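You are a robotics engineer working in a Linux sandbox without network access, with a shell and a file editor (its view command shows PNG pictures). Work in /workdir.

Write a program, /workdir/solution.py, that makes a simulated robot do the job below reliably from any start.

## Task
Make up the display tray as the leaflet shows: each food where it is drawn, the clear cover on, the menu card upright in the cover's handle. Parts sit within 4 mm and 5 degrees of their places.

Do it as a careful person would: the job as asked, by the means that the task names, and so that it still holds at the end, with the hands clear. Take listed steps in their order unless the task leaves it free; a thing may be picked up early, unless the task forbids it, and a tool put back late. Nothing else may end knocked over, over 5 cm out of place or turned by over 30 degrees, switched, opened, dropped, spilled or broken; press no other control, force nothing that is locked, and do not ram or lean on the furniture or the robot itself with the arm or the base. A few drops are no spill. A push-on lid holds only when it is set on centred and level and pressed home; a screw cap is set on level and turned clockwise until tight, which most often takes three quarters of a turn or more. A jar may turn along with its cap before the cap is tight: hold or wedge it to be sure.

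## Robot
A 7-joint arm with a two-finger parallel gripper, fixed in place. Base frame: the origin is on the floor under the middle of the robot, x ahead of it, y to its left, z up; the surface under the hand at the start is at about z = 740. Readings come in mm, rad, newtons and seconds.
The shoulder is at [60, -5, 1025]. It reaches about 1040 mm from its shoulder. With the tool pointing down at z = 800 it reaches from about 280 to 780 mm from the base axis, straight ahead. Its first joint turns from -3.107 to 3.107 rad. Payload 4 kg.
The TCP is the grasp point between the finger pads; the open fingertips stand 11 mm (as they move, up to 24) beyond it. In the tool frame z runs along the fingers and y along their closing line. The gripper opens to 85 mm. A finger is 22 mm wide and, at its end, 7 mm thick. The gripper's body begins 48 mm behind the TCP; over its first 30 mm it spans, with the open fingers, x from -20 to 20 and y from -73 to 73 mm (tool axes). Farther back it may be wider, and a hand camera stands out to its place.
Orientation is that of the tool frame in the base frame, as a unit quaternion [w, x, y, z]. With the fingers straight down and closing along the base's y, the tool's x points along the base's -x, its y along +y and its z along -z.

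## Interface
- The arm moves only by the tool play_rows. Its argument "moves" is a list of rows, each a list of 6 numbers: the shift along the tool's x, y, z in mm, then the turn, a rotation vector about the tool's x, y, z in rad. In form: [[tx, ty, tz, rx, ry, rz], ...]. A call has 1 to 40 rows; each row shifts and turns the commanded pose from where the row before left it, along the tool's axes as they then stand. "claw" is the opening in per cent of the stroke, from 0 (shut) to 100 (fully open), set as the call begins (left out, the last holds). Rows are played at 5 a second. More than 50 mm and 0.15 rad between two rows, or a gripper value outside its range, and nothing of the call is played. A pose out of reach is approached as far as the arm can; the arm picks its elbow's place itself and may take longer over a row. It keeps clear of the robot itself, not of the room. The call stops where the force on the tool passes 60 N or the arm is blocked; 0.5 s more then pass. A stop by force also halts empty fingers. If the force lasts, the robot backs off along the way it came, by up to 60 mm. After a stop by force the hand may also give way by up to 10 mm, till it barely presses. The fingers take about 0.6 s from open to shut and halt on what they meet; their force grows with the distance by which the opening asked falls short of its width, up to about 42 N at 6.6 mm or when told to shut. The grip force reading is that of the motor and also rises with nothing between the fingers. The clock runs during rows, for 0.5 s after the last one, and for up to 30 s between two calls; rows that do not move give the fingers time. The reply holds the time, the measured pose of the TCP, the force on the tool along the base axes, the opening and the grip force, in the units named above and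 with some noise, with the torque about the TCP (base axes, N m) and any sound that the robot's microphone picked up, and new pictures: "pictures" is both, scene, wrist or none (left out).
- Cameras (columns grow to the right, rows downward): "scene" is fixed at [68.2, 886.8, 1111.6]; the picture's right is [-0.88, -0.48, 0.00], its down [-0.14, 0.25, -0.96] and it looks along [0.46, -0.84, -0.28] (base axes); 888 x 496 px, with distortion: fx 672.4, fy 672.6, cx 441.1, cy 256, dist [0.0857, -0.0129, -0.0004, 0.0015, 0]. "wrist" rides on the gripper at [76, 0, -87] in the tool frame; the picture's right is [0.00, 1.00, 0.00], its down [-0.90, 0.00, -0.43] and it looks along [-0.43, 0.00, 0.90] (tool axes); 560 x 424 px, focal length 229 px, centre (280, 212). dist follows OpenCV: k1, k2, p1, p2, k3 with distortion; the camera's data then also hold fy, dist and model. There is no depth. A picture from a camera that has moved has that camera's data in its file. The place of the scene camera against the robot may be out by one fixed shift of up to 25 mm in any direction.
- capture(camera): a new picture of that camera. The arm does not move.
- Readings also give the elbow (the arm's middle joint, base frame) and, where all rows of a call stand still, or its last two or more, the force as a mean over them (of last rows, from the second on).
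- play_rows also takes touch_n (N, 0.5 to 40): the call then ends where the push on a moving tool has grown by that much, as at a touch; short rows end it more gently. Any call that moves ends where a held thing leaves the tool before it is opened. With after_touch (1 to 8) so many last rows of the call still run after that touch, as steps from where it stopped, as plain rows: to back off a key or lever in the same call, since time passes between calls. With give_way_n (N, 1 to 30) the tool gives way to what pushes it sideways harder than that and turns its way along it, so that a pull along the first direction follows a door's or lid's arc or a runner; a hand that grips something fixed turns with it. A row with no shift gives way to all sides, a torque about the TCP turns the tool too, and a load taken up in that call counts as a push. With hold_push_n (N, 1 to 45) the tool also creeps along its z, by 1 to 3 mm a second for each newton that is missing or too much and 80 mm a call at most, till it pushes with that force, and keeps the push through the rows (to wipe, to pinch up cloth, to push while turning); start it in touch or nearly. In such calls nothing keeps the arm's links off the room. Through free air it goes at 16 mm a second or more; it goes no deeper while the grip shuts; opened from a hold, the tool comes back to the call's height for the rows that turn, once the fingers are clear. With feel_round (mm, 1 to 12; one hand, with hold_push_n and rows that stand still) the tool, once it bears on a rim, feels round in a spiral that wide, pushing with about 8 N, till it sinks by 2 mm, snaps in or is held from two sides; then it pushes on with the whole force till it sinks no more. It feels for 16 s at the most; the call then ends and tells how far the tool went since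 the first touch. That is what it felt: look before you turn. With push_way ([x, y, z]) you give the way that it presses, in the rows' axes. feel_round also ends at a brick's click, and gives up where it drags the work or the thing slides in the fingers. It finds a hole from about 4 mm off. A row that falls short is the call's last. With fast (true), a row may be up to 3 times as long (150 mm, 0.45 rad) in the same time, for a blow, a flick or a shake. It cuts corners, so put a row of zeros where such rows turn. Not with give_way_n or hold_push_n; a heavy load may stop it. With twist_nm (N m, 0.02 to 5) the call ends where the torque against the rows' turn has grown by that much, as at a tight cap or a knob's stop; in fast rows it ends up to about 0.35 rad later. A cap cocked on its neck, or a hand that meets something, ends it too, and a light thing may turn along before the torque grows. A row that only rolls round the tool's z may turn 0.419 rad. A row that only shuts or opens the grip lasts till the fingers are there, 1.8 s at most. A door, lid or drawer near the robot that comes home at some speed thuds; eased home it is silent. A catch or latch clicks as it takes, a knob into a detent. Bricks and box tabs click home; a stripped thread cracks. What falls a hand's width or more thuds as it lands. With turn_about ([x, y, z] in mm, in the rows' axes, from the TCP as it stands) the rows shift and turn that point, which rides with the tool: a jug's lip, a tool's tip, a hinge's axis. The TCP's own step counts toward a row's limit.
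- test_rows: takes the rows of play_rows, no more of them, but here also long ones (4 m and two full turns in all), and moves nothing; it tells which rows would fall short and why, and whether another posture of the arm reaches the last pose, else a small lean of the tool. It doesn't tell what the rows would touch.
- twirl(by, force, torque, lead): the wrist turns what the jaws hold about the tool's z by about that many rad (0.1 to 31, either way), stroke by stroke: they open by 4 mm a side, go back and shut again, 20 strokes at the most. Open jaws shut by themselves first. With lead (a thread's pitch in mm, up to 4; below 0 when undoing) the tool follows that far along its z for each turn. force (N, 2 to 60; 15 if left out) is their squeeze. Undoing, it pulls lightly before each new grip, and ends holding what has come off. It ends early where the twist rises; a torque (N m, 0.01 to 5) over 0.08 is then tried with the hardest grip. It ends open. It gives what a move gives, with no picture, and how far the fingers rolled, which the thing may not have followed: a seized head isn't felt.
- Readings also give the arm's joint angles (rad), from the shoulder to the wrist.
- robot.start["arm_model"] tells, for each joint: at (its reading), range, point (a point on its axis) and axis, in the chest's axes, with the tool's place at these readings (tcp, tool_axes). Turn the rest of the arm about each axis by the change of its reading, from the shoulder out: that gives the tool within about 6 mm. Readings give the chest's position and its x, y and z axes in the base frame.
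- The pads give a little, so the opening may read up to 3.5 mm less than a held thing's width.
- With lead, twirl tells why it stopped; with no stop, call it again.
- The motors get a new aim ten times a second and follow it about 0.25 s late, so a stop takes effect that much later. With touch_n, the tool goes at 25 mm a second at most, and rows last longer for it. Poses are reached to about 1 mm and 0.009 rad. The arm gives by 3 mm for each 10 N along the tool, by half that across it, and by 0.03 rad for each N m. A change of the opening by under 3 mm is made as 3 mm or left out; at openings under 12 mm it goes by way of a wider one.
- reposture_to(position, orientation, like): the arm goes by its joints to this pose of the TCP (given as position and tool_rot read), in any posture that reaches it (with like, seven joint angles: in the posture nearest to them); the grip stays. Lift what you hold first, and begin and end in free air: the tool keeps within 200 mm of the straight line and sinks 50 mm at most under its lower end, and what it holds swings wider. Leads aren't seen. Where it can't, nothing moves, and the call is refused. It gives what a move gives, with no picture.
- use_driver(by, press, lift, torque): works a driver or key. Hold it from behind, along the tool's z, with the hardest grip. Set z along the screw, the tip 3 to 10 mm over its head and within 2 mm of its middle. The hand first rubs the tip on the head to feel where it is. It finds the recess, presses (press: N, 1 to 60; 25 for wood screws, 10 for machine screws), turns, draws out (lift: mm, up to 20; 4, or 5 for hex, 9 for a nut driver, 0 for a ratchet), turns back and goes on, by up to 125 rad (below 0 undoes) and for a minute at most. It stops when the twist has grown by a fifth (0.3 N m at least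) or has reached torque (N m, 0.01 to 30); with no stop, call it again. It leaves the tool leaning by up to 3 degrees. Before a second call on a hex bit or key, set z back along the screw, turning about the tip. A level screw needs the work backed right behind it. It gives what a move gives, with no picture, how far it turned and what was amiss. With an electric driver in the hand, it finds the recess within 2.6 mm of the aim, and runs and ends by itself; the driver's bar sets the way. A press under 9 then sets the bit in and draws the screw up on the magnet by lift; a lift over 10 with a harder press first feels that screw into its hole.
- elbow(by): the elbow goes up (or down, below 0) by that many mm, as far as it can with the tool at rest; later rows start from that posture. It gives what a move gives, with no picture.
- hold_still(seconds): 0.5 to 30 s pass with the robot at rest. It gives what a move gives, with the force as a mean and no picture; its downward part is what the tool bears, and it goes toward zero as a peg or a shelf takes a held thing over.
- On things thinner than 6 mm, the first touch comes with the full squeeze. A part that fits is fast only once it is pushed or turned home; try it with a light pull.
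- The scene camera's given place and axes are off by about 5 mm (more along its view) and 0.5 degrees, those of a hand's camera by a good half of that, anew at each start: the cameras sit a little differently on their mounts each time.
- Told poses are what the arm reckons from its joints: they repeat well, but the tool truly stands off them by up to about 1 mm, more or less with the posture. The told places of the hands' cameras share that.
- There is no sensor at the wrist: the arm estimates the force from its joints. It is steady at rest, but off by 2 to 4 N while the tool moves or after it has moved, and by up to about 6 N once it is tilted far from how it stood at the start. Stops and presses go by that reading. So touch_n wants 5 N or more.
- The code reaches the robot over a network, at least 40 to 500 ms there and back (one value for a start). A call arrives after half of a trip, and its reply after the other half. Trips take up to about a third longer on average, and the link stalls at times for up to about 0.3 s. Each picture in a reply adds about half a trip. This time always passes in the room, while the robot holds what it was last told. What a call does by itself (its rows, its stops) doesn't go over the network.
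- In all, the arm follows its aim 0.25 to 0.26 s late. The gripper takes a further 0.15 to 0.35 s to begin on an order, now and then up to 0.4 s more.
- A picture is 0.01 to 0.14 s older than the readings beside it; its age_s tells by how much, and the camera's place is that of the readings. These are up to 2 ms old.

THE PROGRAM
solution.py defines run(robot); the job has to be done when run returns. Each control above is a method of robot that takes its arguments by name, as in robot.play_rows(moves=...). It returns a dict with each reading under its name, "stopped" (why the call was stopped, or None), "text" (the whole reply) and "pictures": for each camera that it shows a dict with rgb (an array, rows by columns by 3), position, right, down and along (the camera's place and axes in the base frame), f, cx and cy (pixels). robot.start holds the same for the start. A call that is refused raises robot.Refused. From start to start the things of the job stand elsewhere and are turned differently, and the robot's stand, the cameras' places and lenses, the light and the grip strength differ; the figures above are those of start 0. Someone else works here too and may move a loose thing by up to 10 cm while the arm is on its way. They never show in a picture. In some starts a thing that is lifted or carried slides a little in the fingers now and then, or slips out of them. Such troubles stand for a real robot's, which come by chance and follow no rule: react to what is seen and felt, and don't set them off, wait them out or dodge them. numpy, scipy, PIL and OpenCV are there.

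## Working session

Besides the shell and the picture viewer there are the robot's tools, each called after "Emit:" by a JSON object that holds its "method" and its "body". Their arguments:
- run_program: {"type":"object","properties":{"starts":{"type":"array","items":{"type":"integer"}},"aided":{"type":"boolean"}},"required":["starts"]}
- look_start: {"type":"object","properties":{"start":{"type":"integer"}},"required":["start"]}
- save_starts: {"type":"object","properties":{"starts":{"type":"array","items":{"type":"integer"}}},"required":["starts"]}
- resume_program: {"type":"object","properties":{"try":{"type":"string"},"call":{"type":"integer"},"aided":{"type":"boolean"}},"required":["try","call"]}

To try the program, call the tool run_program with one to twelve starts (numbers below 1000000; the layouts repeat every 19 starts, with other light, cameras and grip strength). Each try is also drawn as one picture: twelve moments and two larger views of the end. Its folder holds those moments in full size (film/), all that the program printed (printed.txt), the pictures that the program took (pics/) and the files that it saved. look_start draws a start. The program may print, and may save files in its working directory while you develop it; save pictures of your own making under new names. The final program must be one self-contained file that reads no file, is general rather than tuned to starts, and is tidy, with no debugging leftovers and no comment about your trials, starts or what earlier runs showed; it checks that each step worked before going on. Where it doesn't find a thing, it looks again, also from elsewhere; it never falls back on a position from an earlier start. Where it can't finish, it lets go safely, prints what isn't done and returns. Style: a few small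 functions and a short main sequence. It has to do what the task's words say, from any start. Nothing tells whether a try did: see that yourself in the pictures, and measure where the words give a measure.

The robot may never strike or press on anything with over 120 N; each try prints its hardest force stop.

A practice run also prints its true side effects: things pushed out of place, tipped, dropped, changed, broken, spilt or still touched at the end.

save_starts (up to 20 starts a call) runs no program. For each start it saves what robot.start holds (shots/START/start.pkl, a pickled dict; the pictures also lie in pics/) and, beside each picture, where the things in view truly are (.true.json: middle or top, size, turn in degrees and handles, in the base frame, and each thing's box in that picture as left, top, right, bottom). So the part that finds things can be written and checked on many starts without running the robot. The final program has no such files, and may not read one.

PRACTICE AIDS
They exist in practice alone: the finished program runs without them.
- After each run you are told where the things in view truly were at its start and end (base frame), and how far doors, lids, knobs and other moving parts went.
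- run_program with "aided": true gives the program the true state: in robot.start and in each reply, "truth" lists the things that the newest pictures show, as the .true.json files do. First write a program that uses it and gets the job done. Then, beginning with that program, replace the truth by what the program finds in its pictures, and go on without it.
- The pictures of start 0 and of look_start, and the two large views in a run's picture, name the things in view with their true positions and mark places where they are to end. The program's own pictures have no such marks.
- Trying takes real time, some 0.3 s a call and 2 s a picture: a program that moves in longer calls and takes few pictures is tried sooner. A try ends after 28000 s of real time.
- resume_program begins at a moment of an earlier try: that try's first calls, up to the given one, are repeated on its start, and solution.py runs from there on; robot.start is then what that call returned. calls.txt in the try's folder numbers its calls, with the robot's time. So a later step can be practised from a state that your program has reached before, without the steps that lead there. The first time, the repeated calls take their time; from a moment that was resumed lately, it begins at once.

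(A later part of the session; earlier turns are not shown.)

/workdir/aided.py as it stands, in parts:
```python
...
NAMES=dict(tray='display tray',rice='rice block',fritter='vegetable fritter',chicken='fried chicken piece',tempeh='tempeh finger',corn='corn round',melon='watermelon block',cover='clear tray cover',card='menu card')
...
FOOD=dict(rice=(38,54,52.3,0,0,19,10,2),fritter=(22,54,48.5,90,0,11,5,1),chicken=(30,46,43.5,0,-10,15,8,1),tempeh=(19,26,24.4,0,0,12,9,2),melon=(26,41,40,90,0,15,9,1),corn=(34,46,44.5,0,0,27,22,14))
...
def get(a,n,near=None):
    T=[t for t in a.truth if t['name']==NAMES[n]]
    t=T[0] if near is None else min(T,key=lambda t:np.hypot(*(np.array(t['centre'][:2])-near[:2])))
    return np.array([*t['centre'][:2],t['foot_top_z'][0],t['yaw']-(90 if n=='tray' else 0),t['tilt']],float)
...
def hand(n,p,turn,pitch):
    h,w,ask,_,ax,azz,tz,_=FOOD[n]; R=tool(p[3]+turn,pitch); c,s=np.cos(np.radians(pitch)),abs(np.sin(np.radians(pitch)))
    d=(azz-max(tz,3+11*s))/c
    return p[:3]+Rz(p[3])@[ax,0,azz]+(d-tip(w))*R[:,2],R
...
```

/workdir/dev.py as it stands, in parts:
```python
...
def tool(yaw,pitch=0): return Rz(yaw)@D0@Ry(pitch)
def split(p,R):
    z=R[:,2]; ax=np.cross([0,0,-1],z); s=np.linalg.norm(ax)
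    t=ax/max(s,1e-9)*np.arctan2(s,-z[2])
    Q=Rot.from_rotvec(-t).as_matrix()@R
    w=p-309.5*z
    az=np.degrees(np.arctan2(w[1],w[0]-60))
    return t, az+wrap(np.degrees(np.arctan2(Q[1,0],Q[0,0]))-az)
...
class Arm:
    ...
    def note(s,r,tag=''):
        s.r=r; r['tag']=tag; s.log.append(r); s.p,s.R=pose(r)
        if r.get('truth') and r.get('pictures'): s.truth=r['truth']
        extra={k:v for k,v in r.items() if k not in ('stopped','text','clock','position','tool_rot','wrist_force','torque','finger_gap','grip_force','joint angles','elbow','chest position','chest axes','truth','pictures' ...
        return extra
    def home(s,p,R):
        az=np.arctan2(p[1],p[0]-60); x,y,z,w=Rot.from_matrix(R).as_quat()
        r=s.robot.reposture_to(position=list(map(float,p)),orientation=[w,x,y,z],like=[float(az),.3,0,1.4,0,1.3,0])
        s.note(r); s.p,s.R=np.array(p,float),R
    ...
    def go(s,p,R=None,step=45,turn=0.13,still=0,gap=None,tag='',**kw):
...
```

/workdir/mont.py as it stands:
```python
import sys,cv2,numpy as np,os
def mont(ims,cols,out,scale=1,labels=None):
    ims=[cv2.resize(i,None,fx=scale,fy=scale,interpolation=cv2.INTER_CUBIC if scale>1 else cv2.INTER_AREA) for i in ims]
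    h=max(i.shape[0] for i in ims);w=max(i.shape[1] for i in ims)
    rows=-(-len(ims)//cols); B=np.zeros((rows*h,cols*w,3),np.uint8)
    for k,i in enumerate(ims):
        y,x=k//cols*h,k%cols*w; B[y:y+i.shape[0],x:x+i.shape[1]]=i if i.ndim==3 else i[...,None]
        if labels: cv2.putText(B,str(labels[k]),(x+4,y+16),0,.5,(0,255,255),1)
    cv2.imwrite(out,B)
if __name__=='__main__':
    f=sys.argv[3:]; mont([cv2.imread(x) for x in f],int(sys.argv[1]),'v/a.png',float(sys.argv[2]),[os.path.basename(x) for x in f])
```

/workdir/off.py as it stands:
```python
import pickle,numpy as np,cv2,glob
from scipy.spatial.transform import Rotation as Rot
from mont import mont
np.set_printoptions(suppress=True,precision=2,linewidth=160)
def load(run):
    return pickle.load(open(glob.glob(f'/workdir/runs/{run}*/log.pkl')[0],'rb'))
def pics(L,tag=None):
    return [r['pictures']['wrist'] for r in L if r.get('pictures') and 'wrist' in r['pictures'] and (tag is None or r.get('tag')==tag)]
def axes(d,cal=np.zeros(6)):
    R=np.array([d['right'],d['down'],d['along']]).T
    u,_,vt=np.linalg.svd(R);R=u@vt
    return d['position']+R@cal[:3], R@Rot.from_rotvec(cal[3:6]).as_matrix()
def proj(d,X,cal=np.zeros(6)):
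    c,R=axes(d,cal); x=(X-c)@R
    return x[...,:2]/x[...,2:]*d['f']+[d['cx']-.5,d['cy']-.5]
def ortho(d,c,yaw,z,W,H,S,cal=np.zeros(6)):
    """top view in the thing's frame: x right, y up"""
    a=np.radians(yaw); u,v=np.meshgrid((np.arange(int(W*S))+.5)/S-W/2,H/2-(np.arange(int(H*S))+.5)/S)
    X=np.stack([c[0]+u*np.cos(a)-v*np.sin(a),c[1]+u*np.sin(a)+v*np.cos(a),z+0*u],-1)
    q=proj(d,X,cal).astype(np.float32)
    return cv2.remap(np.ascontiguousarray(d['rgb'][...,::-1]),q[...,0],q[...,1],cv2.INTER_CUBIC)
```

Emit:
{"method": "run_program", "body": {"starts": [1,2,6,11,14,15], "aided": true}}

```text
start 1: the program ran to its end; ended at 250 s after 124 calls; force stops 0; side effects: none; picture: runs/011_start1/film.png
truly, at the start (base frame, mm): display tray middle [555.0, -120.0, 763.0], turned -92.0 degrees; rice block middle [565.0, 280.0, 763.0], turned 22.0 degrees; vegetable fritter middle [599.0, 206.0, 755.0], turned -48.0 degrees; fried chicken piece middle [626.0, 129.0, 759.0], turned 29.0 degrees; tempeh finger middle [461.0, 259.0, 753.0], turned 20.0 degrees; tempeh finger middle [484.0, 210.0, 753.0], turned 25.0 degrees; corn round middle [506.0, 150.0, 761.0], turned -68.0 degrees; watermelon block middle [536.0, 84.0, 757.0], turned -72.0 degrees; clear tray cover middle [624.0, -451.0, 776.0], turned -114.0 degrees; menu card middle [764.0, 63.0, 778.0], turned -58.0 degrees
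truly, at the end (base frame, mm): display tray middle [554.0, -120.0, 763.0], turned -92.0 degrees; rice block middle [641.0, -165.0, 762.0], turned -91.0 degrees; vegetable fritter middle [566.0, -165.0, 754.0], turned -92.0 degrees; fried chicken piece middle [470.0, -160.0, 758.0], turned -32.0 degrees; tempeh finger middle [643.0, -90.0, 753.0], turned -2.0 degrees; tempeh finger middle [644.0, -58.0, 753.0], turned -2.0 degrees; corn round middle [506.0, 150.0, 761.0], turned -67.0 degrees; watermelon block middle [468.0, -67.0, 756.0], turned -2.0 degrees; clear tray cover middle [555.0, -120.0, 813.0], turned -92.0 degrees; menu card middle [555.0, -118.0, 865.0], turned 178.0 degrees; portion pan middle [547.0, 188.0, 746.0], turned -68.0 degrees; card stand middle [765.0, 64.0, 751.0], turned 32.0 degrees
(22, 50, 45, -9, 0, 11, 5, 1) (30, 46, 43.5, -4, -8, 15, 8, 1)
fritter t-9 p0 (46.0, 2.4) (46.0, 1.4) (-0 1 -1 0 0) (-1 0 -2 0 0) F2 placed (-0 -0 0 0 0) tray (-1 0 0)
rice    t0 p0 (52.9, 1.8) (52.9, 1.4) (0 -1 0 0 0) (1 0 0 0 0) F0 placed (-0 -1 0 1 0) tray (0 0 0)
chicken t-4 p0 (46.0, 7.2) (45.5, 6.7) (-0 1 -1 0 0) (-1 1 -1 0 0) F3 placed (-1 -2 0 0 0) tray (0 0 0)
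tempeh  t0 p0 (25.5, 3.5) (25.5, 3.3) (0 0 0 -1 0) (2 1 -1 0 0) F1 placed (0 0 0 0 0) tray (0 0 0)
   pushed [ -87.9  -33.1    3.  -180.     0. ] tray [0. 0. 0.]
tempeh  t0 p0 (25.5, 2.3) (25.5, 2.9) (0 -1 1 0 0) (1 0 1 0 1) F1 placed (2 1 0 0 0) tray (0 0 0)
melon   t90 p0 (40.5, 1.2) (40.5, 1.4) (0 -1 1 0 0) (2 -1 0 0 0) F0 placed (-1 1 0 0 0) tray (0 0 0)
corn    t77 p0 (44.9, 0.1) (44.9, 0.0) (0 0 -75 1 0) (217 -57 -60 102 0) F1 placed (57 -217 1 102 0) tray (0 0 0)
cover grip 22.1 37.2 pitch 2
  lifted [-1.  0. 72.  0.  1.] [0.8, 1.6, -2.1]
  over [ 1.  0. 68. 90.  0.]
  touch 776.4636479149833 [ 0.  0. 37. 90.  0.] [-0.5, 2.9, -0.4]
  press 776.3636479149833 [ 0.  0. 37. 90.  0.] [-5.6, 3.2, 14.4] []
  placed [ 0.  0. 37. 90.  0.]
card pitch 0 69.9 17.3
  lift [ 0.  1. 21.  0.  0.]
  over [ -1.   1.   2. -90.   3.] 69.9
  touch [  1.4   1.5 -14.5] [-2.  -1.1 95.   0.   3. ]
  placed [-0.9 -2.  95.   0.   5. ]

start 2: the program ran to its end; ended at 251 s after 124 calls; force stops 0; side effects: none; picture: runs/011_start2/film.png
truly, at the start (base frame, mm): display tray middle [379.0, -482.0, 763.0], turned 90.0 degrees; rice block middle [741.0, -213.0, 763.0], turned -43.0 degrees; vegetable fritter middle [688.0, -276.0, 755.0], turned -113.0 degrees; fried chicken piece middle [630.0, -332.0, 759.0], turned -36.0 degrees; tempeh finger middle [678.0, -128.0, 753.0], turned -45.0 degrees; tempeh finger middle [643.0, -169.0, 753.0], turned -40.0 degrees; corn round middle [598.0, -215.0, 761.0], turned -133.0 degrees; watermelon block middle [551.0, -269.0, 757.0], turned -137.0 degrees; clear tray cover middle [95.0, -750.0, 776.0], turned -131.0 degrees; menu card middle [722.0, -384.0, 778.0], turned -145.0 degrees
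truly, at the end (base frame, mm): display tray middle [380.0, -482.0, 763.0], turned 90.0 degrees; rice block middle [292.0, -437.0, 762.0], turned -90.0 degrees; vegetable fritter middle [365.0, -437.0, 754.0], turned 89.0 degrees; fried chicken piece middle [463.0, -439.0, 758.0], turned 150.0 degrees; tempeh finger middle [289.0, -548.0, 753.0], turned -1.0 degrees; corn round middle [380.0, -533.0, 760.0], turned 166.0 degrees; watermelon block middle [469.0, -533.0, 756.0], turned 180.0 degrees; clear tray cover middle [380.0, -482.0, 813.0], turned -90.0 degrees; menu card middle [380.0, -479.0, 865.0], turned -180.0 degrees; portion pan middle [650.0, -235.0, 746.0], turned -133.0 degrees; card stand middle [722.0, -385.0, 751.0], turned -55.0 degrees
(22, 50, 45, -9, 0, 11, 5, 1) (30, 46, 43.5, -4, -8, 15, 8, 1)
fritter t171 p0 (46.5, 1.5) (46.5, 1.0) (-1 0 -1 -0 0) (0 -1 -1 -1 0) F3 placed (-2 1 0 -1 0) tray (1 0 0)
rice    t0 p0 (52.7, 1.7) (52.7, 1.6) (0 -0 -2 0 1) (3 -1 0 0 0) F-0 placed (0 3 0 0 0) tray (0 0 0)
chicken t-4 p0 (45.9, 5.2) (45.9, 4.9) (0 0 -1 0 0) (0 0 -1 0 0) F1 placed (-1 -2 0 0 0) tray (0 0 0)
tempeh  t0 p0 (25.7, 2.4) (25.7, 2.1) (0 0 0 0 0) (3 2 -1 0 0) F1 placed (-2 2 0 -1 0) tray (0 0 0)
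   pushed [-91. -32.   3.  -1.   0.] tray [0. 0. 0.]
  !go  err [ 2. -1. -1.] 25.7 stopped in row 4: the held thing left the tool; th
tempeh  t0 p0 (25.7, 1.6) (25.1, 1.8) (3 0 1 0 0) (2 0 1 0 1) F1 placed (-2 0 0 -1 0) tray (0 0 0)
melon   t90 p0 (40.9, 0.4) (40.9, 1.1) (1 -1 0 0 0) (-0 -1 0 0 0) F0 placed (0 0 0 0 0) tray (0 0 0)
corn    t102 p0 (45.0, 1.0) (45.0, 1.3) (0 1 0 0 0) (-0 -1 -1 -0 1) F2 placed (0 0 0 -1 0) tray (0 0 0)
cover grip 22.0 24.3 pitch 10
  lifted [-1. -1. 70.  0.  2.] [-0.3, 1.4, -2.6]
  over [ -1.   1.  70. -90.   0.]
  touch 777.1636479149832 [  0.   1.  37. -90.   0.] [-1.7, 0.8, -1.5]
  press 777.0636479149832 [  0.   0.  37. -90.   0.] [-2.7, 5.0, 13.3] []
  placed [  0.   0.  37. -90.   0.]
card pitch 10 70.1 18.6
  lift [ 0.  0. 22.  0.  0.]
  over [ -2.   0. -11. -90.   1.] 70.1
  touch [ 0.2 -0.3 -3. ] [   0.    1.   95. -180.    1.]
  placed [   0.    3.   95. -180.    5.]

start 6: the program ran to its end; ended at 273 s after 124 calls; force stops 0; side effects: none; picture: runs/011_start6/film.png
truly, at the start (base frame, mm): display tray middle [655.0, 158.0, 763.0], turned -94.0 degrees; rice block middle [591.0, 548.0, 763.0], turned 16.0 degrees; vegetable fritter middle [617.0, 471.0, 755.0], turned -54.0 degrees; fried chicken piece middle [635.0, 392.0, 759.0], turned 23.0 degrees; tempeh finger middle [485.0, 539.0, 753.0], turned 14.0 degrees; tempeh finger middle [502.0, 487.0, 753.0], turned 19.0 degrees; corn round middle [518.0, 425.0, 761.0], turned -74.0 degrees; watermelon block middle [540.0, 357.0, 757.0], turned -78.0 degrees; clear tray cover middle [682.0, -291.0, 776.0], turned -73.0 degrees; menu card middle [759.0, 345.0, 778.0], turned -98.0 degrees
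truly, at the end (base frame, mm): display tray middle [655.0, 158.0, 763.0], turned -94.0 degrees; rice block middle [740.0, 109.0, 762.0], turned 86.0 degrees; vegetable fritter middle [664.0, 115.0, 754.0], turned -94.0 degrees; fried chicken piece middle [568.0, 119.0, 758.0], turned -37.0 degrees; tempeh finger middle [485.0, 539.0, 753.0], turned 14.0 degrees; tempeh finger middle [750.0, 217.0, 753.0], turned -4.0 degrees; corn round middle [659.0, 209.0, 760.0], turned -43.0 degrees; watermelon block middle [570.0, 215.0, 756.0], turned -4.0 degrees; clear tray cover middle [655.0, 158.0, 813.0], turned -94.0 degrees; menu card middle [655.0, 157.0, 865.0], turned -4.0 degrees; leaflet middle [929.0, 90.0, 873.0], turned -90.0 degrees; card stand middle [760.0, 345.0, 751.0], turned -8.0 degrees
(22, 54, 48.5, 96, 0, 11, 5, 1) (30, 46, 43.5, -4, -8, 15, 8, 1)
  !go fritter:set err [ 0.  0. -0.] 49.3 stopped in row 5: the held thing left the tool; th
fritter t96 p3 (49.3, 1.9) (48.8, 1.1) (1 1 -2 -0 1) (0 2 -7 0 9) F1 placed (1 -0 0 0 0) tray (0 0 0)
rice    t0 p12 (52.8, 1.4) (52.8, 1.5) (1 0 -2 0 0) (-1 -0 -0 0 0) F1 placed (-0 0 0 0 0) tray (0 0 0)
chicken t-4 p0 (45.5, 6.6) (45.5, 5.7) (0 0 -1 0 0) (0 -0 -2 -3 1) F1 placed (0 0 0 -3 0) tray (0 0 0)
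  !go  err [ 0.  0. -1.] 24.0 stopped in row 4: the held thing left the tool; th
tempeh  t0 p0 (24.0, 0.0) (24.4, 0.1) (0 0 -75 0 0) (265 275 -60 23 0) F0 placed (265 -275 1 23 0) tray (0 0 0)
   pushed [ 175.6 -317.5    4.  -157.     0. ] tray [0. 0. 0.]
tempeh  t0 p3 (25.5, 2.6) (25.5, 2.6) (-1 -0 -1 0 0) (-2 0 -0 0 0) F0 placed (-2 0 0 0 0) tray (0 0 0)
melon   t90 p0 (40.5, 1.2) (40.5, 1.6) (0 -1 0 0 0) (0 -0 -1 0 0) F2 placed (-0 0 0 0 0) tray (0 0 0)
corn    t128 p0 (46.0, 3.9) (46.0, 4.5) (0 -1 0 0 0) (-1 -0 -1 -0 0) F1 placed (-0 -0 0 -0 0) tray (0 0 0)
cover grip 22.0 35.7 pitch 0
  lifted [ 0. -1. 75.  0.  0.] [1.2, 0.5, -3.2]
  over [ 0.9  1.1 69.  91.   1. ]
  touch 776.1636479149832 [ 0.  0. 37. 90.  0.] [1.3, 0.3, -0.7]
  press 775.9636479149833 [ 0.  0. 37. 90.  0.] [-3.0, -1.4, 10.6] []
  placed [ 0.  0. 37. 90.  0.]
card pitch 14 70.0 17.6
  lift [ 0.  0. 22.  0.  0.]
  over [ 1.   0.1 -2.  90.   2. ] 70.0
  touch [  0.1  -0.8 -12. ] [  -0.1    1.    95.  -180.     2. ]
  placed [  -0.1    1.    95.  -180.     2. ]

start 11: the program ran to its end; ended at 272 s after 124 calls; force stops 0; side effects: none; picture: runs/011_start11/film.png
truly, at the start (base frame, mm): display tray middle [625.0, 19.0, 763.0], turned 165.0 degrees; rice block middle [674.0, 440.0, 763.0], turned -19.0 degrees; vegetable fritter middle [651.0, 362.0, 755.0], turned -89.0 degrees; fried chicken piece middle [620.0, 286.0, 759.0], turned -12.0 degrees; tempeh finger middle [583.0, 493.0, 753.0], turned -21.0 degrees; tempeh finger middle [567.0, 441.0, 753.0], turned -16.0 degrees; corn round middle [544.0, 381.0, 761.0], turned -109.0 degrees; watermelon block middle [522.0, 313.0, 757.0], turned -113.0 degrees; clear tray cover middle [694.0, -365.0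, 776.0], turned -124.0 degrees; menu card middle [840.0, 301.0, 778.0], turned -89.0 degrees; portion pan middle [600.0, 383.0, 746.0], turned -109.0 degrees
truly, at the end (base frame, mm): display tray middle [625.0, 19.0, 763.0], turned 165.0 degrees; rice block middle [560.0, -54.0, 762.0], turned -15.0 degrees; vegetable fritter middle [581.0, 17.0, 754.0], turned 166.0 degrees; fried chicken piece middle [604.0, 112.0, 758.0], turned -134.0 degrees; tempeh finger middle [665.0, -86.0, 753.0], turned 75.0 degrees; corn round middle [674.0, 6.0, 760.0], turned -169.0 degrees; watermelon block middle [697.0, 91.0, 756.0], turned -105.0 degrees; clear tray cover middle [693.0, -366.0, 776.0], turned -124.0 degrees; menu card middle [664.0, -402.0, 781.0], turned -38.0 degrees
(22, 50, 45, 0, 0, 11, 5, 1) (30, 46, 44, 0, -6, 15, 8, 1)
fritter t180 p0 (46.0, 2.0) (46.0, 1.7) (0 -1 -2 1 0) (-2 -0 0 0 1) F4 placed (0 -2 0 1 0) tray (0 0 0)
  !go  err [ 1. -1. -0.] 53.2 stopped in row 4: the held thing left the tool; th
rice    t0 p15 (53.2, 0.3) (53.2, 1.2) (2 1 -1 0 0) (1 1 0 0 0) F1 placed (1 1 0 0 0) tray (0 0 0)
chicken t180 p0 (45.6, 3.6) (45.6, 3.6) (1 -0 0 -0 0) (0 -0 -1 1 0) F3 placed (1 -0 0 1 0) tray (0 0 0)
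  !go  err [-0.  0.  1.] 25.6 stopped in row 4: the held thing left the tool; th
tempeh  t0 p3 (25.6, 0.8) (25.6, 1.7) (0 1 -1 0 1) (0 0 -1 0 1) F2 placed (-2 -0 0 0 0) tray (0 0 0)
   pushed [-91.1 -34.8   3.    0.    0. ] tray [0. 0. 0.]
tempeh  t0 p0 (25.6, 1.7) (25.6, 1.8) (1 1 -1 0 0) (1 0 -1 0 0) F1 placed (-2 0 0 0 0) tray (0 0 0)
melon   t90 p0 (40.8, 1.2) (40.8, 1.0) (-1 -0 0 0 0) (-0 -2 -1 0 1) F0 placed (-1 0 0 0 0) tray (0 0 0)
corn    t154 p0 (45.6, 0.8) (45.6, 1.1) (0 0 -1 0 0) (1 -1 -1 0 1) F0 placed (0 0 0 0 0) tray (0 0 0)
cover grip 22.0 24.4 pitch 4
  !go cover:lift err [ -2.   0. -15.] 0.0 stopped in row 5: the held thing left the tool; th
  lifted [-1. -1.  0.  0.  0.] [-2.0, -0.5, -0.4]
  over [-354.3 -165.3    0.   161.     0. ]
  touch 765.0 [-354.3 -165.3    0.   161.     0. ] [-2.0, -0.4, 1.0]
  press 756.0 [-354.3 -165.3    0.   161.     0. ] [-0.6, -0.1, 2.2] []
  placed [-354.3 -165.3    0.   161.     0. ]
card pitch 24 69.9 17.5
  lift [ 0.  0. 22.  0.  0.]
  !go card:over err [ 1. 12.  1.] 69.9 {'out of reach, approached as far as the arm can':
  over [-10.5  -5.9  -1.   89.    2. ] 69.9
  touch [-0.7  8.1  1.9] [-346.6 -163.3   72.  -110.     2. ]
  !go  err [ -1.   2. -26.] 85.2 {'out of reach, approached as far as the arm can':
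  placed [-396.6 -146.6   40.  -113.    90. ]

start 14: the program ran to its end; ended at 262 s after 131 calls; force stops 0; side effects: none; picture: runs/011_start14/film.png
truly, at the start (base frame, mm): display tray middle [596.0, -171.0, 763.0], turned -12.0 degrees; rice block middle [621.0, 228.0, 763.0], turned -4.0 degrees; vegetable fritter middle [619.0, 147.0, 755.0], turned -74.0 degrees; fried chicken piece middle [610.0, 66.0, 759.0], turned 3.0 degrees; tempeh finger middle [518.0, 255.0, 753.0], turned -6.0 degrees; tempeh finger middle [517.0, 201.0, 753.0], turned -1.0 degrees; corn round middle [511.0, 137.0, 761.0], turned -94.0 degrees; watermelon block middle [508.0, 65.0, 757.0], turned -98.0 degrees; clear tray cover middle [541.0, -599.0, 776.0], turned -44.0 degrees; menu card middle [811.0, 71.0, 778.0], turned -108.0 degrees
truly, at the end (base frame, mm): display tray middle [595.0, -172.0, 763.0], turned -12.0 degrees; rice block middle [667.0, -94.0, 775.0], turned -5.0 degrees; vegetable fritter middle [632.0, -106.0, 753.0], turned -28.0 degrees; fried chicken piece middle [621.0, -263.0, 758.0], turned 48.0 degrees; tempeh finger middle [580.0, -76.0, 753.0], turned 78.0 degrees; tempeh finger middle [548.0, -70.0, 753.0], turned 78.0 degrees; corn round middle [545.0, -160.0, 760.0], turned -115.0 degrees; watermelon block middle [526.0, -246.0, 756.0], turned 78.0 degrees; clear tray cover middle [596.0, -171.0, 813.0], turned -12.0 degrees; menu card middle [594.0, -171.0, 865.0], turned -102.0 degrees; portion pan middle [564.0, 154.0, 746.0], turned -94.0 degrees
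(22, 50, 45, -9, 0, 11, 5, 1) (30, 46, 44, 0, -6, 15, 8, 1)
  !go fritter:over err [-1.  6. -0.] 42.8 stopped in row 9: the held thing left the tool; th
fritter t-9 p0 (46.5, 2.4) (42.8, 0.0) (0 0 0 0 0) (27 48 -61 -16 0) F1 placed (-59 -20 0 -17 0) tray (0 -1 0)
  !go  err [ -2.  -1. -21.] 56.4 stopped in row 3: the held thing left the tool; th
rice    t0 p0 (53.3, 1.6) (53.3, 1.6) (0 1 -1 0 0) (-0 1 -1 1 0) F10 placed (-2 10 -8 7 35) tray (-1 1 0)
chicken t0 p0 (45.6, 2.4) (45.6, 2.4) (1 0 -1 0 0) (1 -0 -1 -1 0) F1 placed (1 0 0 0 0) tray (0 0 0)
tempeh  t0 p0 (25.7, 2.6) (25.7, 2.2) (-1 1 1 0 0) (-1 0 1 0 1) F1 placed (-1 -0 0 0 0) tray (0 0 0)
   pushed [ -89.8  -34.4    3.  -180.     0. ] tray [0. 0. 0.]
tempeh  t0 p0 (25.7, 3.0) (25.7, 3.0) (1 1 1 -1 0) (-0 -0 1 -1 0) F1 placed (0 -1 0 0 0) tray (0 0 0)
melon   t270 p0 (40.9, 0.7) (40.9, 0.9) (0 0 0 0 0) (2 0 -1 0 0) F0 placed (-1 -1 0 0 0) tray (0 0 0)
corn    t102 p0 (45.0, 1.1) (45.0, 1.4) (-1 1 1 0 0) (0 1 1 -0 0) F0 placed (-0 -0 0 -0 0) tray (0 0 0)
dragged [ 541. -599.  740.  -44.    0.] [ 505. -558.  740.  -44.    0.]
cover grip 22.0 32.4 pitch 0
  lifted [ 0. -1. 71.  0.  2.] [1.1, 1.4, -3.4]
  over [ 0.  0. 69. 89.  0.]
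  touch 778.9636479149833 [-1.  -0.2 37.  89.   0. ] [1.2, 0.5, -1.0]
  press 778.8636479149833 [-1.  -0.2 37.  90.   0. ] [-1.1, 0.9, 13.9] []
  placed [-1.  -0.2 37.  90.   0. ]
card pitch 8 70.1 17.8
  lift [ 0.  1. 23.  0.  0.]
  over [  0.   0.   2. -90.   2.] 70.1
  touch [ -0.4  -0.5 -15.1] [-1.  -0.2 95.   0.   2. ]
  placed [-0.8 -1.2 95.   0.   5. ]

start 15: the program ran to its end; ended at 287 s after 124 calls; force stops 0; side effects: none; picture: runs/011_start15/film.png
truly, at the start (base frame, mm): display tray middle [588.0, -62.0, 763.0], turned 84.0 degrees; rice block middle [660.0, 340.0, 763.0], turned 16.0 degrees; vegetable fritter middle [685.0, 263.0, 755.0], turned -54.0 degrees; fried chicken piece middle [702.0, 183.0, 759.0], turned 23.0 degrees; tempeh finger middle [554.0, 331.0, 753.0], turned 14.0 degrees; tempeh finger middle [571.0, 280.0, 753.0], turned 19.0 degrees; corn round middle [586.0, 218.0, 761.0], turned -74.0 degrees; watermelon block middle [607.0, 149.0, 757.0], turned -78.0 degrees; clear tray cover middle [636.0, -407.0, 776.0], turned -98.0 degrees; menu card middle [865.0, 121.0, 778.0], turned -106.0 degrees
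truly, at the end (base frame, mm): display tray middle [589.0, -62.0, 763.0], turned 84.0 degrees; rice block middle [505.0, -10.0, 762.0], turned 84.0 degrees; vegetable fritter middle [679.0, 261.0, 755.0], turned -62.0 degrees; fried chicken piece middle [674.0, -26.0, 758.0], turned 143.0 degrees; corn round middle [584.0, -112.0, 760.0], turned 160.0 degrees; watermelon block middle [672.0, -122.0, 756.0], turned 174.0 degrees; clear tray cover middle [588.0, -62.0, 813.0], turned -96.0 degrees; menu card middle [588.0, -61.0, 865.0], turned 174.0 degrees; portion pan middle [630.0, 251.0, 746.0], turned -74.0 degrees; card stand middle [866.0, 121.0, 751.0], turned -16.0 degrees
(22, 50, 45, -9, 0, 11, 5, 1) (30, 46, 44, 0, -6, 15, 8, 1)
  !go fritter:lift err [ 1. -0. -2.] 40.4 stopped in row 3: the held thing left the tool; th
fritter t-9 p0 (46.0, 1.6) (45.6, 0.0) (-1 -1 -10 -4 11) (-294 -24 -60 -146 0) F2 placed (70 287 1 -146 0) tray (0 0 0)
rice    t0 p0 (53.2, 1.1) (52.8, 1.7) (1 0 0 0 0) (-0 -0 0 -1 0) F-0 placed (0 0 0 0 0) tray (0 0 0)
chicken t0 p0 (46.0, 4.6) (46.0, 4.0) (0 0 0 0 0) (-2 1 0 0 0) F-0 placed (-2 0 0 -1 0) tray (0 0 0)
  !go  err [-1. -0.  1.] 32.8 stopped in row 4: the held thing left the tool; th
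tempeh  t0 p0 (32.8, 1.5) (25.6, 1.7) (-1 1 -1 0 0) (-1 0 -2 0 0) F3 placed (1 0 0 0 0) tray (0 0 0)
   pushed [-87.9 -34.4   3.    0.    0. ] tray [0. 0. 0.]
tempeh  t0 p0 (25.6, 2.9) (25.6, 2.7) (0 0 0 0 0) (-0 -1 -1 0 0) F-0 placed (0 0 0 0 0) tray (0 0 0)
melon   t90 p0 (40.8, 0.8) (40.8, 0.9) (0 0 0 0 0) (-1 1 0 0 0) F-0 placed (1 0 0 0 0) tray (0 0 0)
corn    t102 p0 (44.9, 0.5) (44.9, 1.2) (0 0 0 -1 0) (-0 0 0 -0 0) F0 placed (0 1 0 -1 0) tray (0 0 0)
cover grip 22.0 27.3 pitch 0
  lifted [ 0.  0. 75.  0.  0.] [0.0, -0.7, -2.1]
  over [ -1.   -0.1  71.  -90.    0. ]
  touch 777.2636479149833 [  0.   0.  37. -90.   0.] [0.4, 0.7, -0.6]
  press 777.2636479149833 [  0.   0.  37. -90.   0.] [-4.7, 0.4, 13.5] []
  placed [ -1.   -0.1  37.  -90.    0. ]
card pitch 20 69.9 15.4
  lift [ 0.  0. 23.  0.  0.]
  over [  0.   0.   0. -90.   2.] 69.9
  touch [  0.3   0.5 -13.4] [  -1.1    0.9   95.  -180.     2. ]
  placed [  -1.1    0.9   95.  -180.     2. ]
```

```bash
df -h /workdir | tail -1; du -sh /workdir/runs/011*
```

```text
/dev/vda        252G  2.7G   79G   4% /
79M	/workdir/runs/011_start1
84M	/workdir/runs/011_start11
85M	/workdir/runs/011_start14
78M	/workdir/runs/011_start15
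77M	/workdir/runs/011_start2
84M	/workdir/runs/011_start6
```

```bash
cd /workdir && cat > ev.py <<'E'
from off import *
import sys
def ev(run,show=True):
    L=load(run); ims=[]
    for i,r in enumerate(L):
        if r.get('stopped') and 'left' in r['stopped']:
            print(run,i,r['stopped'][:130])
            for q in L[i-2:i+3]: print('    ',q.get('tag'),q['clock'],q['position'],q['finger_gap'],q['grip_force'],[l for l in q['text'].split('\n') if 'sound' in l or 'thud' in l or 'heard' in l])
    return L
for s in (15,6,14,11): ev(f'011_start{s}/'[:-1] if s!=1 else '')
L=load('011_start15'); print([r for r in L if r.get('stopped') and 'left' in r['stopped']][1]['text'])
ims=[]
for s,tags in ((6,[('tempeh:down',0),('tempeh:lift',0),('tempeh:down',1),('tempeh:lift',1)]),(15,[('fritter:down',0),('fritter:lift',0),('fritter:over',0),('tempeh:lift',0)]),(14,[('fritter:lift',0),('fritter:over',0),('fritter:placed',0),('rice:placed',0)])):
    L=load(f'011_start{s}')
    for t,k in tags: ims.append(np.ascontiguousarray(pics(L,t)[k]['rgb'][...,::-1]))
mont(ims,4,'v/a.png',.85)
E
sed -i "s#runs/{run}\*/log.pkl')\[0\]#runs/{run}/log.pkl')[0] if '_start' in run else glob.glob(f'/workdir/runs/{run}*/log.pkl')[0]#" off.py; python ev.py
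```

```text
011_start15 15 stopped in row 3: the held thing left the tool; the commanded pose is now the measured one
      49.5 [686.1, 263.0, 768.9] 53.2 0.0 []
      52.2 [686.1, 263.0, 769.2] 46.0 1.6 []
     fritter:lift 53.9 [686.2, 262.8, 843.4] 40.4 12.3 []
     fritter:over 59.8 [578.6, -17.2, 829.9] 45.6 0.0 []
      61.0 [579.4, -17.1, 820.0] 45.6 0.1 []
011_start15 50 stopped in row 4: the held thing left the tool; the commanded pose is now the measured one
     tempeh:down 125.9 [553.2, 330.4, 778.2] 40.0 0.0 []
      128.0 [553.1, 330.5, 777.8] 30.0 0.0 []
      130.3 [553.0, 330.5, 778.0] 32.8 1.5 []
     tempeh:lift 131.7 [553.5, 331.4, 852.8] 25.6 1.8 []
     tempeh:over 134.8 [494.6, -95.2, 836.1] 25.6 1.7 []
011_start6 18 stopped in row 5: the held thing left the tool; the commanded pose is now the measured one
     fritter:over 51.9 [664.6, 115.0, 828.4] 48.8 1.1 []
      53.8 [665.0, 113.6, 819.0] 48.8 2.1 []
     fritter:set 55.8 [664.8, 113.8, 768.8] 49.3 1.6 []
      57.5 [664.8, 113.8, 768.8] 56.8 0.1 []
      59.0 [664.7, 113.6, 819.3] 56.8 0.1 []
011_start6 50 stopped in row 4: the held thing left the tool; the commanded pose is now the measured one
     tempeh:down 114.8 [485.7, 539.3, 776.5] 39.6 0.0 []
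      116.7 [485.5, 539.2, 776.2] 29.7 0.0 []
      119.0 [485.5, 539.2, 776.3] 24.0 0.0 []
     tempeh:lift 120.5 [484.4, 538.7, 852.2] 24.4 0.1 []
     tempeh:over 123.4 [746.6, 193.9, 836.2] 24.4 0.1 []
011_start14 16 stopped in row 9: the held thing left the tool; the commanded pose is now the measured one
      47.9 [619.1, 145.7, 770.2] 46.5 2.4 []
     fritter:lift 49.2 [619.0, 145.7, 844.6] 45.9 1.8 []
     fritter:over 51.6 [640.4, -161.3, 829.9] 42.8 0.0 []
      52.4 [641.6, -167.3, 819.5] 45.6 0.0 []
     fritter:set 54.0 [641.3, -167.6, 769.1] 45.6 0.1 []
011_start14 32 stopped in row 3: the held thing left the tool; the commanded pose is now the measured one
     rice:set 74.5 [657.8, -94.1, 780.2] 53.3 2.4 []
      76.0 [657.3, -96.9, 776.4] 59.2 6.1 []
      77.0 [654.3, -95.6, 803.0] 56.4 0.1 []
     rice:placed 78.9 [583.1, -79.2, 844.8] 56.4 0.1 []
     chicken:top 80.3 [534.4, 62.9, 830.7] 85.2 0.0 []
011_start11 26 stopped in row 4: the held thing left the tool; the commanded pose is now the measured one
     rice:down 64.8 [673.0, 439.7, 772.8] 68.0 0.1 []
      66.8 [672.7, 439.9, 772.8] 58.0 0.1 []
      68.9 [672.7, 440.0, 773.3] 53.2 0.3 []
     rice:lift 70.5 [670.9, 441.6, 847.8] 53.2 0.2 []
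     rice:over 74.0 [557.7, -54.0, 833.3] 53.2 1.2 []
011_start11 50 stopped in row 4: the held thing left the tool; the commanded pose is now the measured one
     tempeh:down 117.9 [581.1, 493.8, 777.8] 39.6 0.1 []
      119.7 [581.4, 493.6, 777.8] 29.6 0.1 []
      121.8 [581.6, 493.5, 777.8] 25.6 0.8 []
     tempeh:lift 123.4 [581.7, 493.6, 851.6] 25.6 1.6 []
     tempeh:over 127.9 [642.0, -77.9, 837.4] 25.6 1.7 []
011_start11 104 stopped in row 5: the held thing left the tool; the commanded pose is now the measured one
      220.4 [692.8, -365.8, 812.9] 45.2 0.1 []
      222.6 [692.5, -365.5, 812.5] 22.0 24.4 []
     cover:lift 224.1 [692.4, -364.6, 871.9] 0.0 19.0 []
     cover:over 229.7 [624.9, 18.9, 882.7] 0.0 19.0 []
     cover:low 231.0 [624.7, 19.3, 864.4] 0.0 19.3 []
clock: 130.3
position: [553.0, 330.5, 778.0]
tool_rot: [0.001, 0.993, 0.122, 0.001]
wrist_force: [-1.0, -1.2, 0.3]
mean force: [-0.87, -1.16, 0.56]
torque: [0.3, -0.17, 0.19]
finger_gap: 32.8
grip_force: 1.5
joint angles: [0.407, 0.979, -0.372, 1.253, 0.375, 0.976, -0.593]
elbow: [381.8, 131.9, 1261.1]
joints allow a turn about the tool's z of: [3.316, -4.014]
chest position: [-0.1, -0.0, 1024.7]
chest axes: [[1.0, 0.0, 0.0], [0.0, 1.0, 0.0], [0.0, 0.0, 1.0]]
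stopped in row 4: the held thing left the tool; the commanded pose is now the measured one
```

View /workdir/v/a.png

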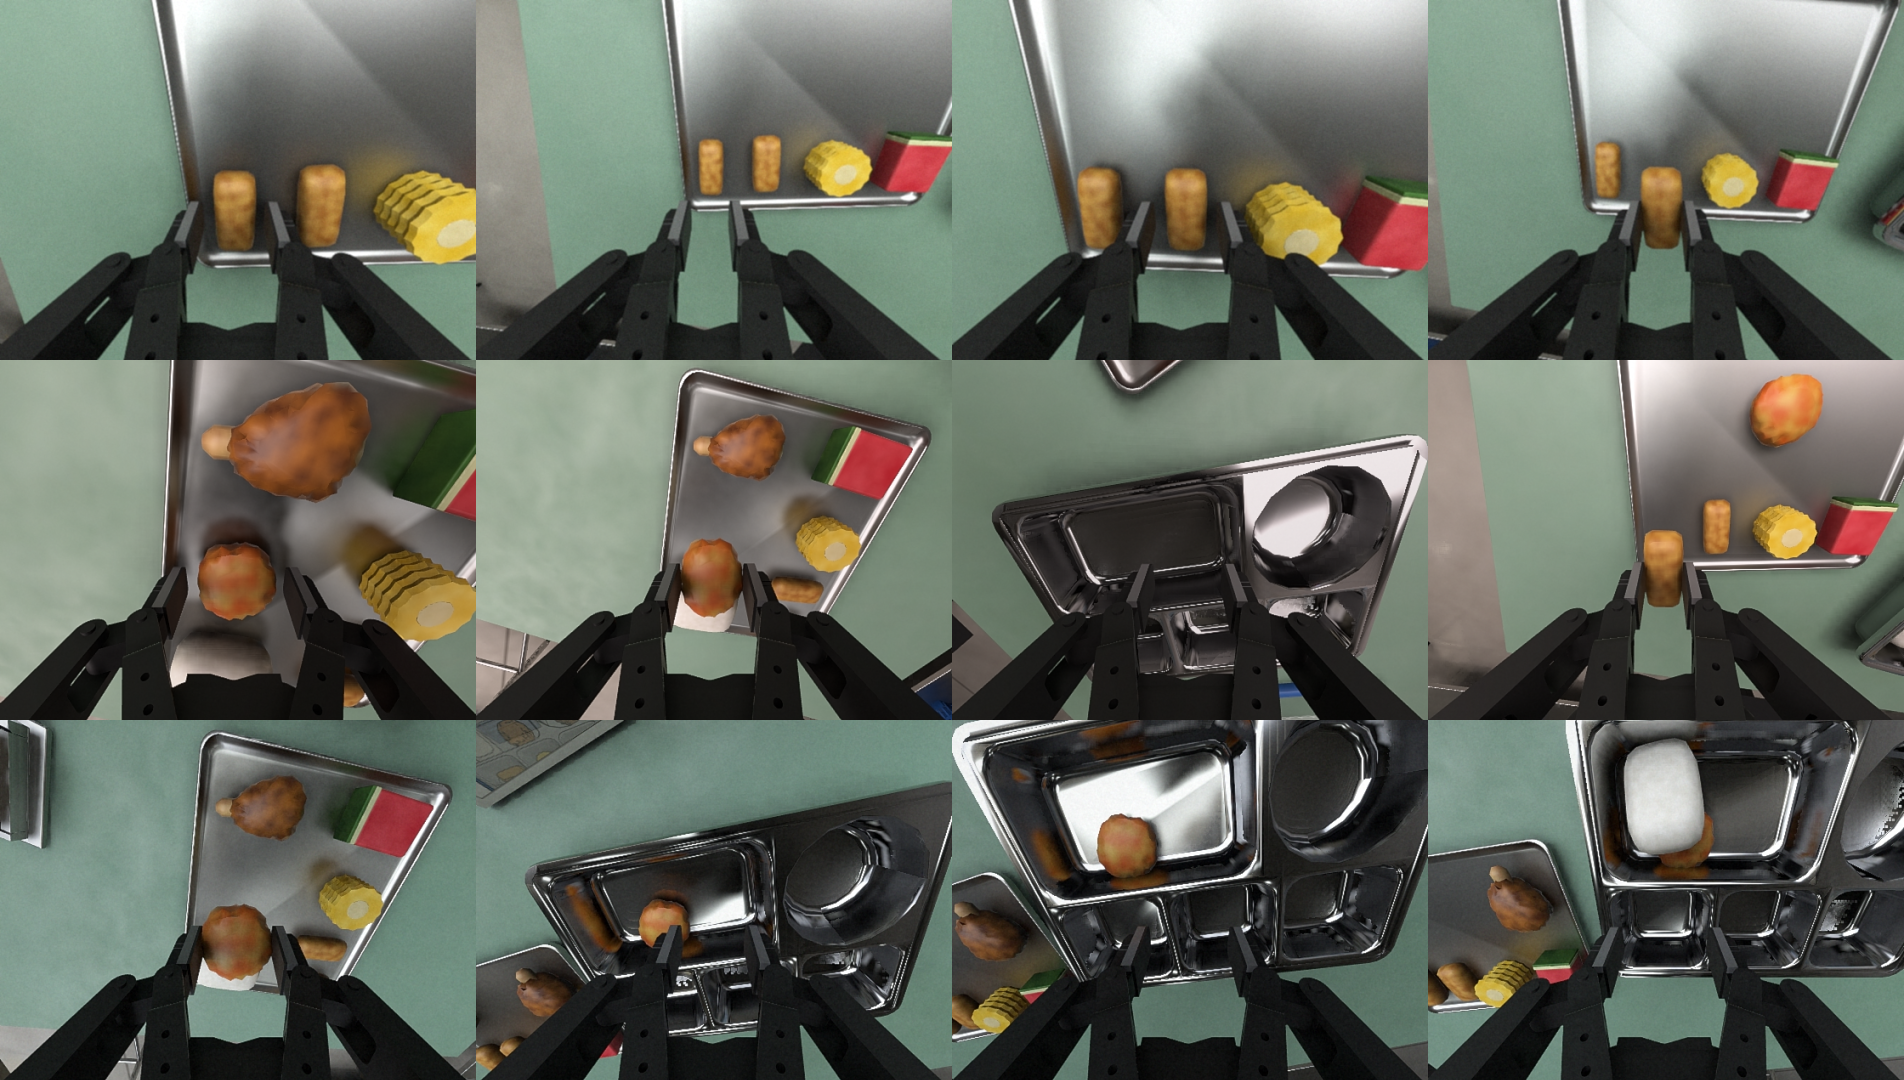

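```bash
cd /workdir && cat > solution.py <<'E'
import sys; sys.path.insert(0,'/workdir')
from aided import *
def run(robot):
    a=Arm(robot); a.loud=False
    a.home([450,0,1000],tool(0,0))
    r=robot.test_rows(moves=[[0,0,1,0,0,0]]); print(list(r.keys()),r['text'][:200])
    r=robot.capture(camera='wrist'); print(list(r.keys()))
    def trace(gap,n=10,row=[0,0,.3,0,0,0]):
        t0=trace.t; r=robot.play_rows(moves=[row],**({} if gap is None else dict(claw=gap/.85))); out=[r]
        for i in range(n): out.append(robot.capture(camera='wrist'))
        trace.t=out[-1]['clock']; print(gap,' '.join('%.1f:%.1f/%.1f'%(q['clock']-t0,q['finger_gap'],q['grip_force']) for q in out),(r['stopped'] or '')[:40])
    trace.t=r['clock']
    for g in (40,29.5,24.4,28,26,25,40,24.4): trace(g,6)
    for n in ('tempeh','fritter'):
        h,w,ask=FOOD[n][:3]
        if n=='fritter': FOOD[n]=(22,50,45,-9,0,11,5,1); w,ask=50,45
        p=get(a,n); P,R=hand(n,p,FOOD[n][3],0); a.note(robot.capture(camera='wrist')); a.go(P+[0,0,70],R,gap=w+14); r=a.go(P,R,step=15); trace.t=r['clock']; print(n)
        trace(w+3.5,3); trace(ask,12); trace(None,12,[0,0,-5,0,0,0]); trace(None,12,[0,0,-5,0,0,0]); trace(w+10,2); a.note(robot.capture(camera='wrist')); a.go(a.p+[0,0,70])
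E
```

```text
(no output)
```

Emit:
{"method": "run_program", "body": {"starts": [15,6], "aided": true}}

```text
start 15: the program crashed; ended at 8 s after 3 calls; force stops 0; side effects: none; picture: runs/012_start15/film.png
truly, at the start (base frame, mm): display tray middle [588.0, -62.0, 763.0], turned 84.0 degrees; rice block middle [660.0, 340.0, 763.0], turned 16.0 degrees; vegetable fritter middle [685.0, 263.0, 755.0], turned -54.0 degrees; fried chicken piece middle [702.0, 183.0, 759.0], turned 23.0 degrees; tempeh finger middle [554.0, 331.0, 753.0], turned 14.0 degrees; tempeh finger middle [571.0, 280.0, 753.0], turned 19.0 degrees; corn round middle [586.0, 218.0, 761.0], turned -74.0 degrees; watermelon block middle [607.0, 149.0, 757.0], turned -78.0 degrees; clear tray cover middle [636.0, -407.0, 776.0], turned -98.0 degrees; menu card middle [865.0, 121.0, 778.0], turned -106.0 degrees
truly, at the end (base frame, mm): display tray middle [588.0, -62.0, 763.0], turned 84.0 degrees; rice block middle [660.0, 340.0, 763.0], turned 16.0 degrees; vegetable fritter middle [685.0, 263.0, 755.0], turned -54.0 degrees; fried chicken piece middle [702.0, 183.0, 759.0], turned 23.0 degrees; tempeh finger middle [554.0, 331.0, 753.0], turned 14.0 degrees; tempeh finger middle [571.0, 280.0, 753.0], turned 19.0 degrees; corn round middle [586.0, 218.0, 761.0], turned -74.0 degrees; watermelon block middle [607.0, 149.0, 757.0], turned -78.0 degrees; clear tray cover middle [636.0, -407.0, 776.0], turned -98.0 degrees; menu card middle [865.0, 121.0, 778.0], turned -106.0 degrees; portion pan middle [630.0, 251.0, 746.0], turned -74.0 degrees
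['stopped', 'text', 'every row is in reach', 'truth', 'pictures'] every row is in reach
['stopped', 'text', 'taken', 'truth', 'pictures']
Traceback (most recent call last):
  File "solution.py", line 12, in run
    trace.t=r['clock']
            ~^^^^^^^^^
KeyError: 'clock'

start 6: the program crashed; ended at 9 s after 3 calls; force stops 0; side effects: none; picture: runs/012_start6/film.png
truly, at the start (base frame, mm): display tray middle [655.0, 158.0, 763.0], turned -94.0 degrees; rice block middle [591.0, 548.0, 763.0], turned 16.0 degrees; vegetable fritter middle [617.0, 471.0, 755.0], turned -54.0 degrees; fried chicken piece middle [635.0, 392.0, 759.0], turned 23.0 degrees; tempeh finger middle [485.0, 539.0, 753.0], turned 14.0 degrees; tempeh finger middle [502.0, 487.0, 753.0], turned 19.0 degrees; corn round middle [518.0, 425.0, 761.0], turned -74.0 degrees; watermelon block middle [540.0, 357.0, 757.0], turned -78.0 degrees; clear tray cover middle [682.0, -291.0, 776.0], turned -73.0 degrees; menu card middle [759.0, 345.0, 778.0], turned -98.0 degrees
truly, at the end (base frame, mm): display tray middle [655.0, 158.0, 763.0], turned -94.0 degrees; rice block middle [591.0, 548.0, 763.0], turned 16.0 degrees; vegetable fritter middle [617.0, 471.0, 755.0], turned -54.0 degrees; fried chicken piece middle [635.0, 392.0, 759.0], turned 23.0 degrees; tempeh finger middle [485.0, 539.0, 753.0], turned 14.0 degrees; tempeh finger middle [502.0, 487.0, 753.0], turned 19.0 degrees; corn round middle [518.0, 425.0, 761.0], turned -74.0 degrees; watermelon block middle [540.0, 357.0, 757.0], turned -78.0 degrees; clear tray cover middle [682.0, -291.0, 776.0], turned -73.0 degrees; menu card middle [759.0, 345.0, 778.0], turned -98.0 degrees
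['stopped', 'text', 'every row is in reach', 'truth', 'pictures'] every row is in reach
['stopped', 'text', 'taken', 'truth', 'pictures']
Traceback (most recent call last):
  File "solution.py", line 12, in run
    trace.t=r['clock']
            ~^^^^^^^^^
KeyError: 'clock'
```

```bash
cd /workdir && cat > solution.py <<'E'
import sys; sys.path.insert(0,'/workdir')
from aided import *
def run(robot):
    a=Arm(robot); a.loud=False
    a.home([450,0,1000],tool(0,0))
    def trace(gap,n=10,row=[0,0,0,0,0,0]):
        t0=trace.t; r=robot.play_rows(moves=[row],**({} if gap is None else dict(claw=gap/.85))); out=[r]
        for i in range(n): out.append(robot.hold_still(seconds=.5))
        trace.t=out[-1]['clock']; print(gap,'mv' if any(row) else '',' '.join('%.1f:%.1f/%.1f'%(q['clock']-t0,q['finger_gap'],q['grip_force']) for q in out),(r['stopped'] or '')[:40]); return out[-1]
    trace.t=a.r['clock']
    for g in (40,29.5,24.4,28,26,25): trace(g,3)
    for g in (40,29.5,24.4,28,26,25): trace(g,3,[0,0,1,0,0,0])
    for n,k,row in (('tempeh',0,[0]*6),('tempeh',1,[1,0,0,0,0,0]),('fritter',0,[0]*6)):
        h,w,ask=FOOD[n][:3]
        if n=='fritter': FOOD[n]=(22,50,45,-9,0,11,5,1); w,ask=50,45
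        p=get(a,n,np.array([t for t in a.truth if t['name']==NAMES[n]][k]['centre'])); P,R=hand(n,p,FOOD[n][3],0); a.note(robot.hold_still(seconds=.5)); a.go(P+[0,0,70],R,gap=w+14); r=a.go(P,R,step=15); trace.t=r['clock']; print(n)
        trace(w+3.5,1); trace(ask,6,row); trace(None,5,[0,0,-5,0,0,0]); trace(None,5,[0,0,5,0,0,0]); a.note(trace(w+10,1)); a.go(a.p+[0,0,70])
E
```

```text
(no output)
```

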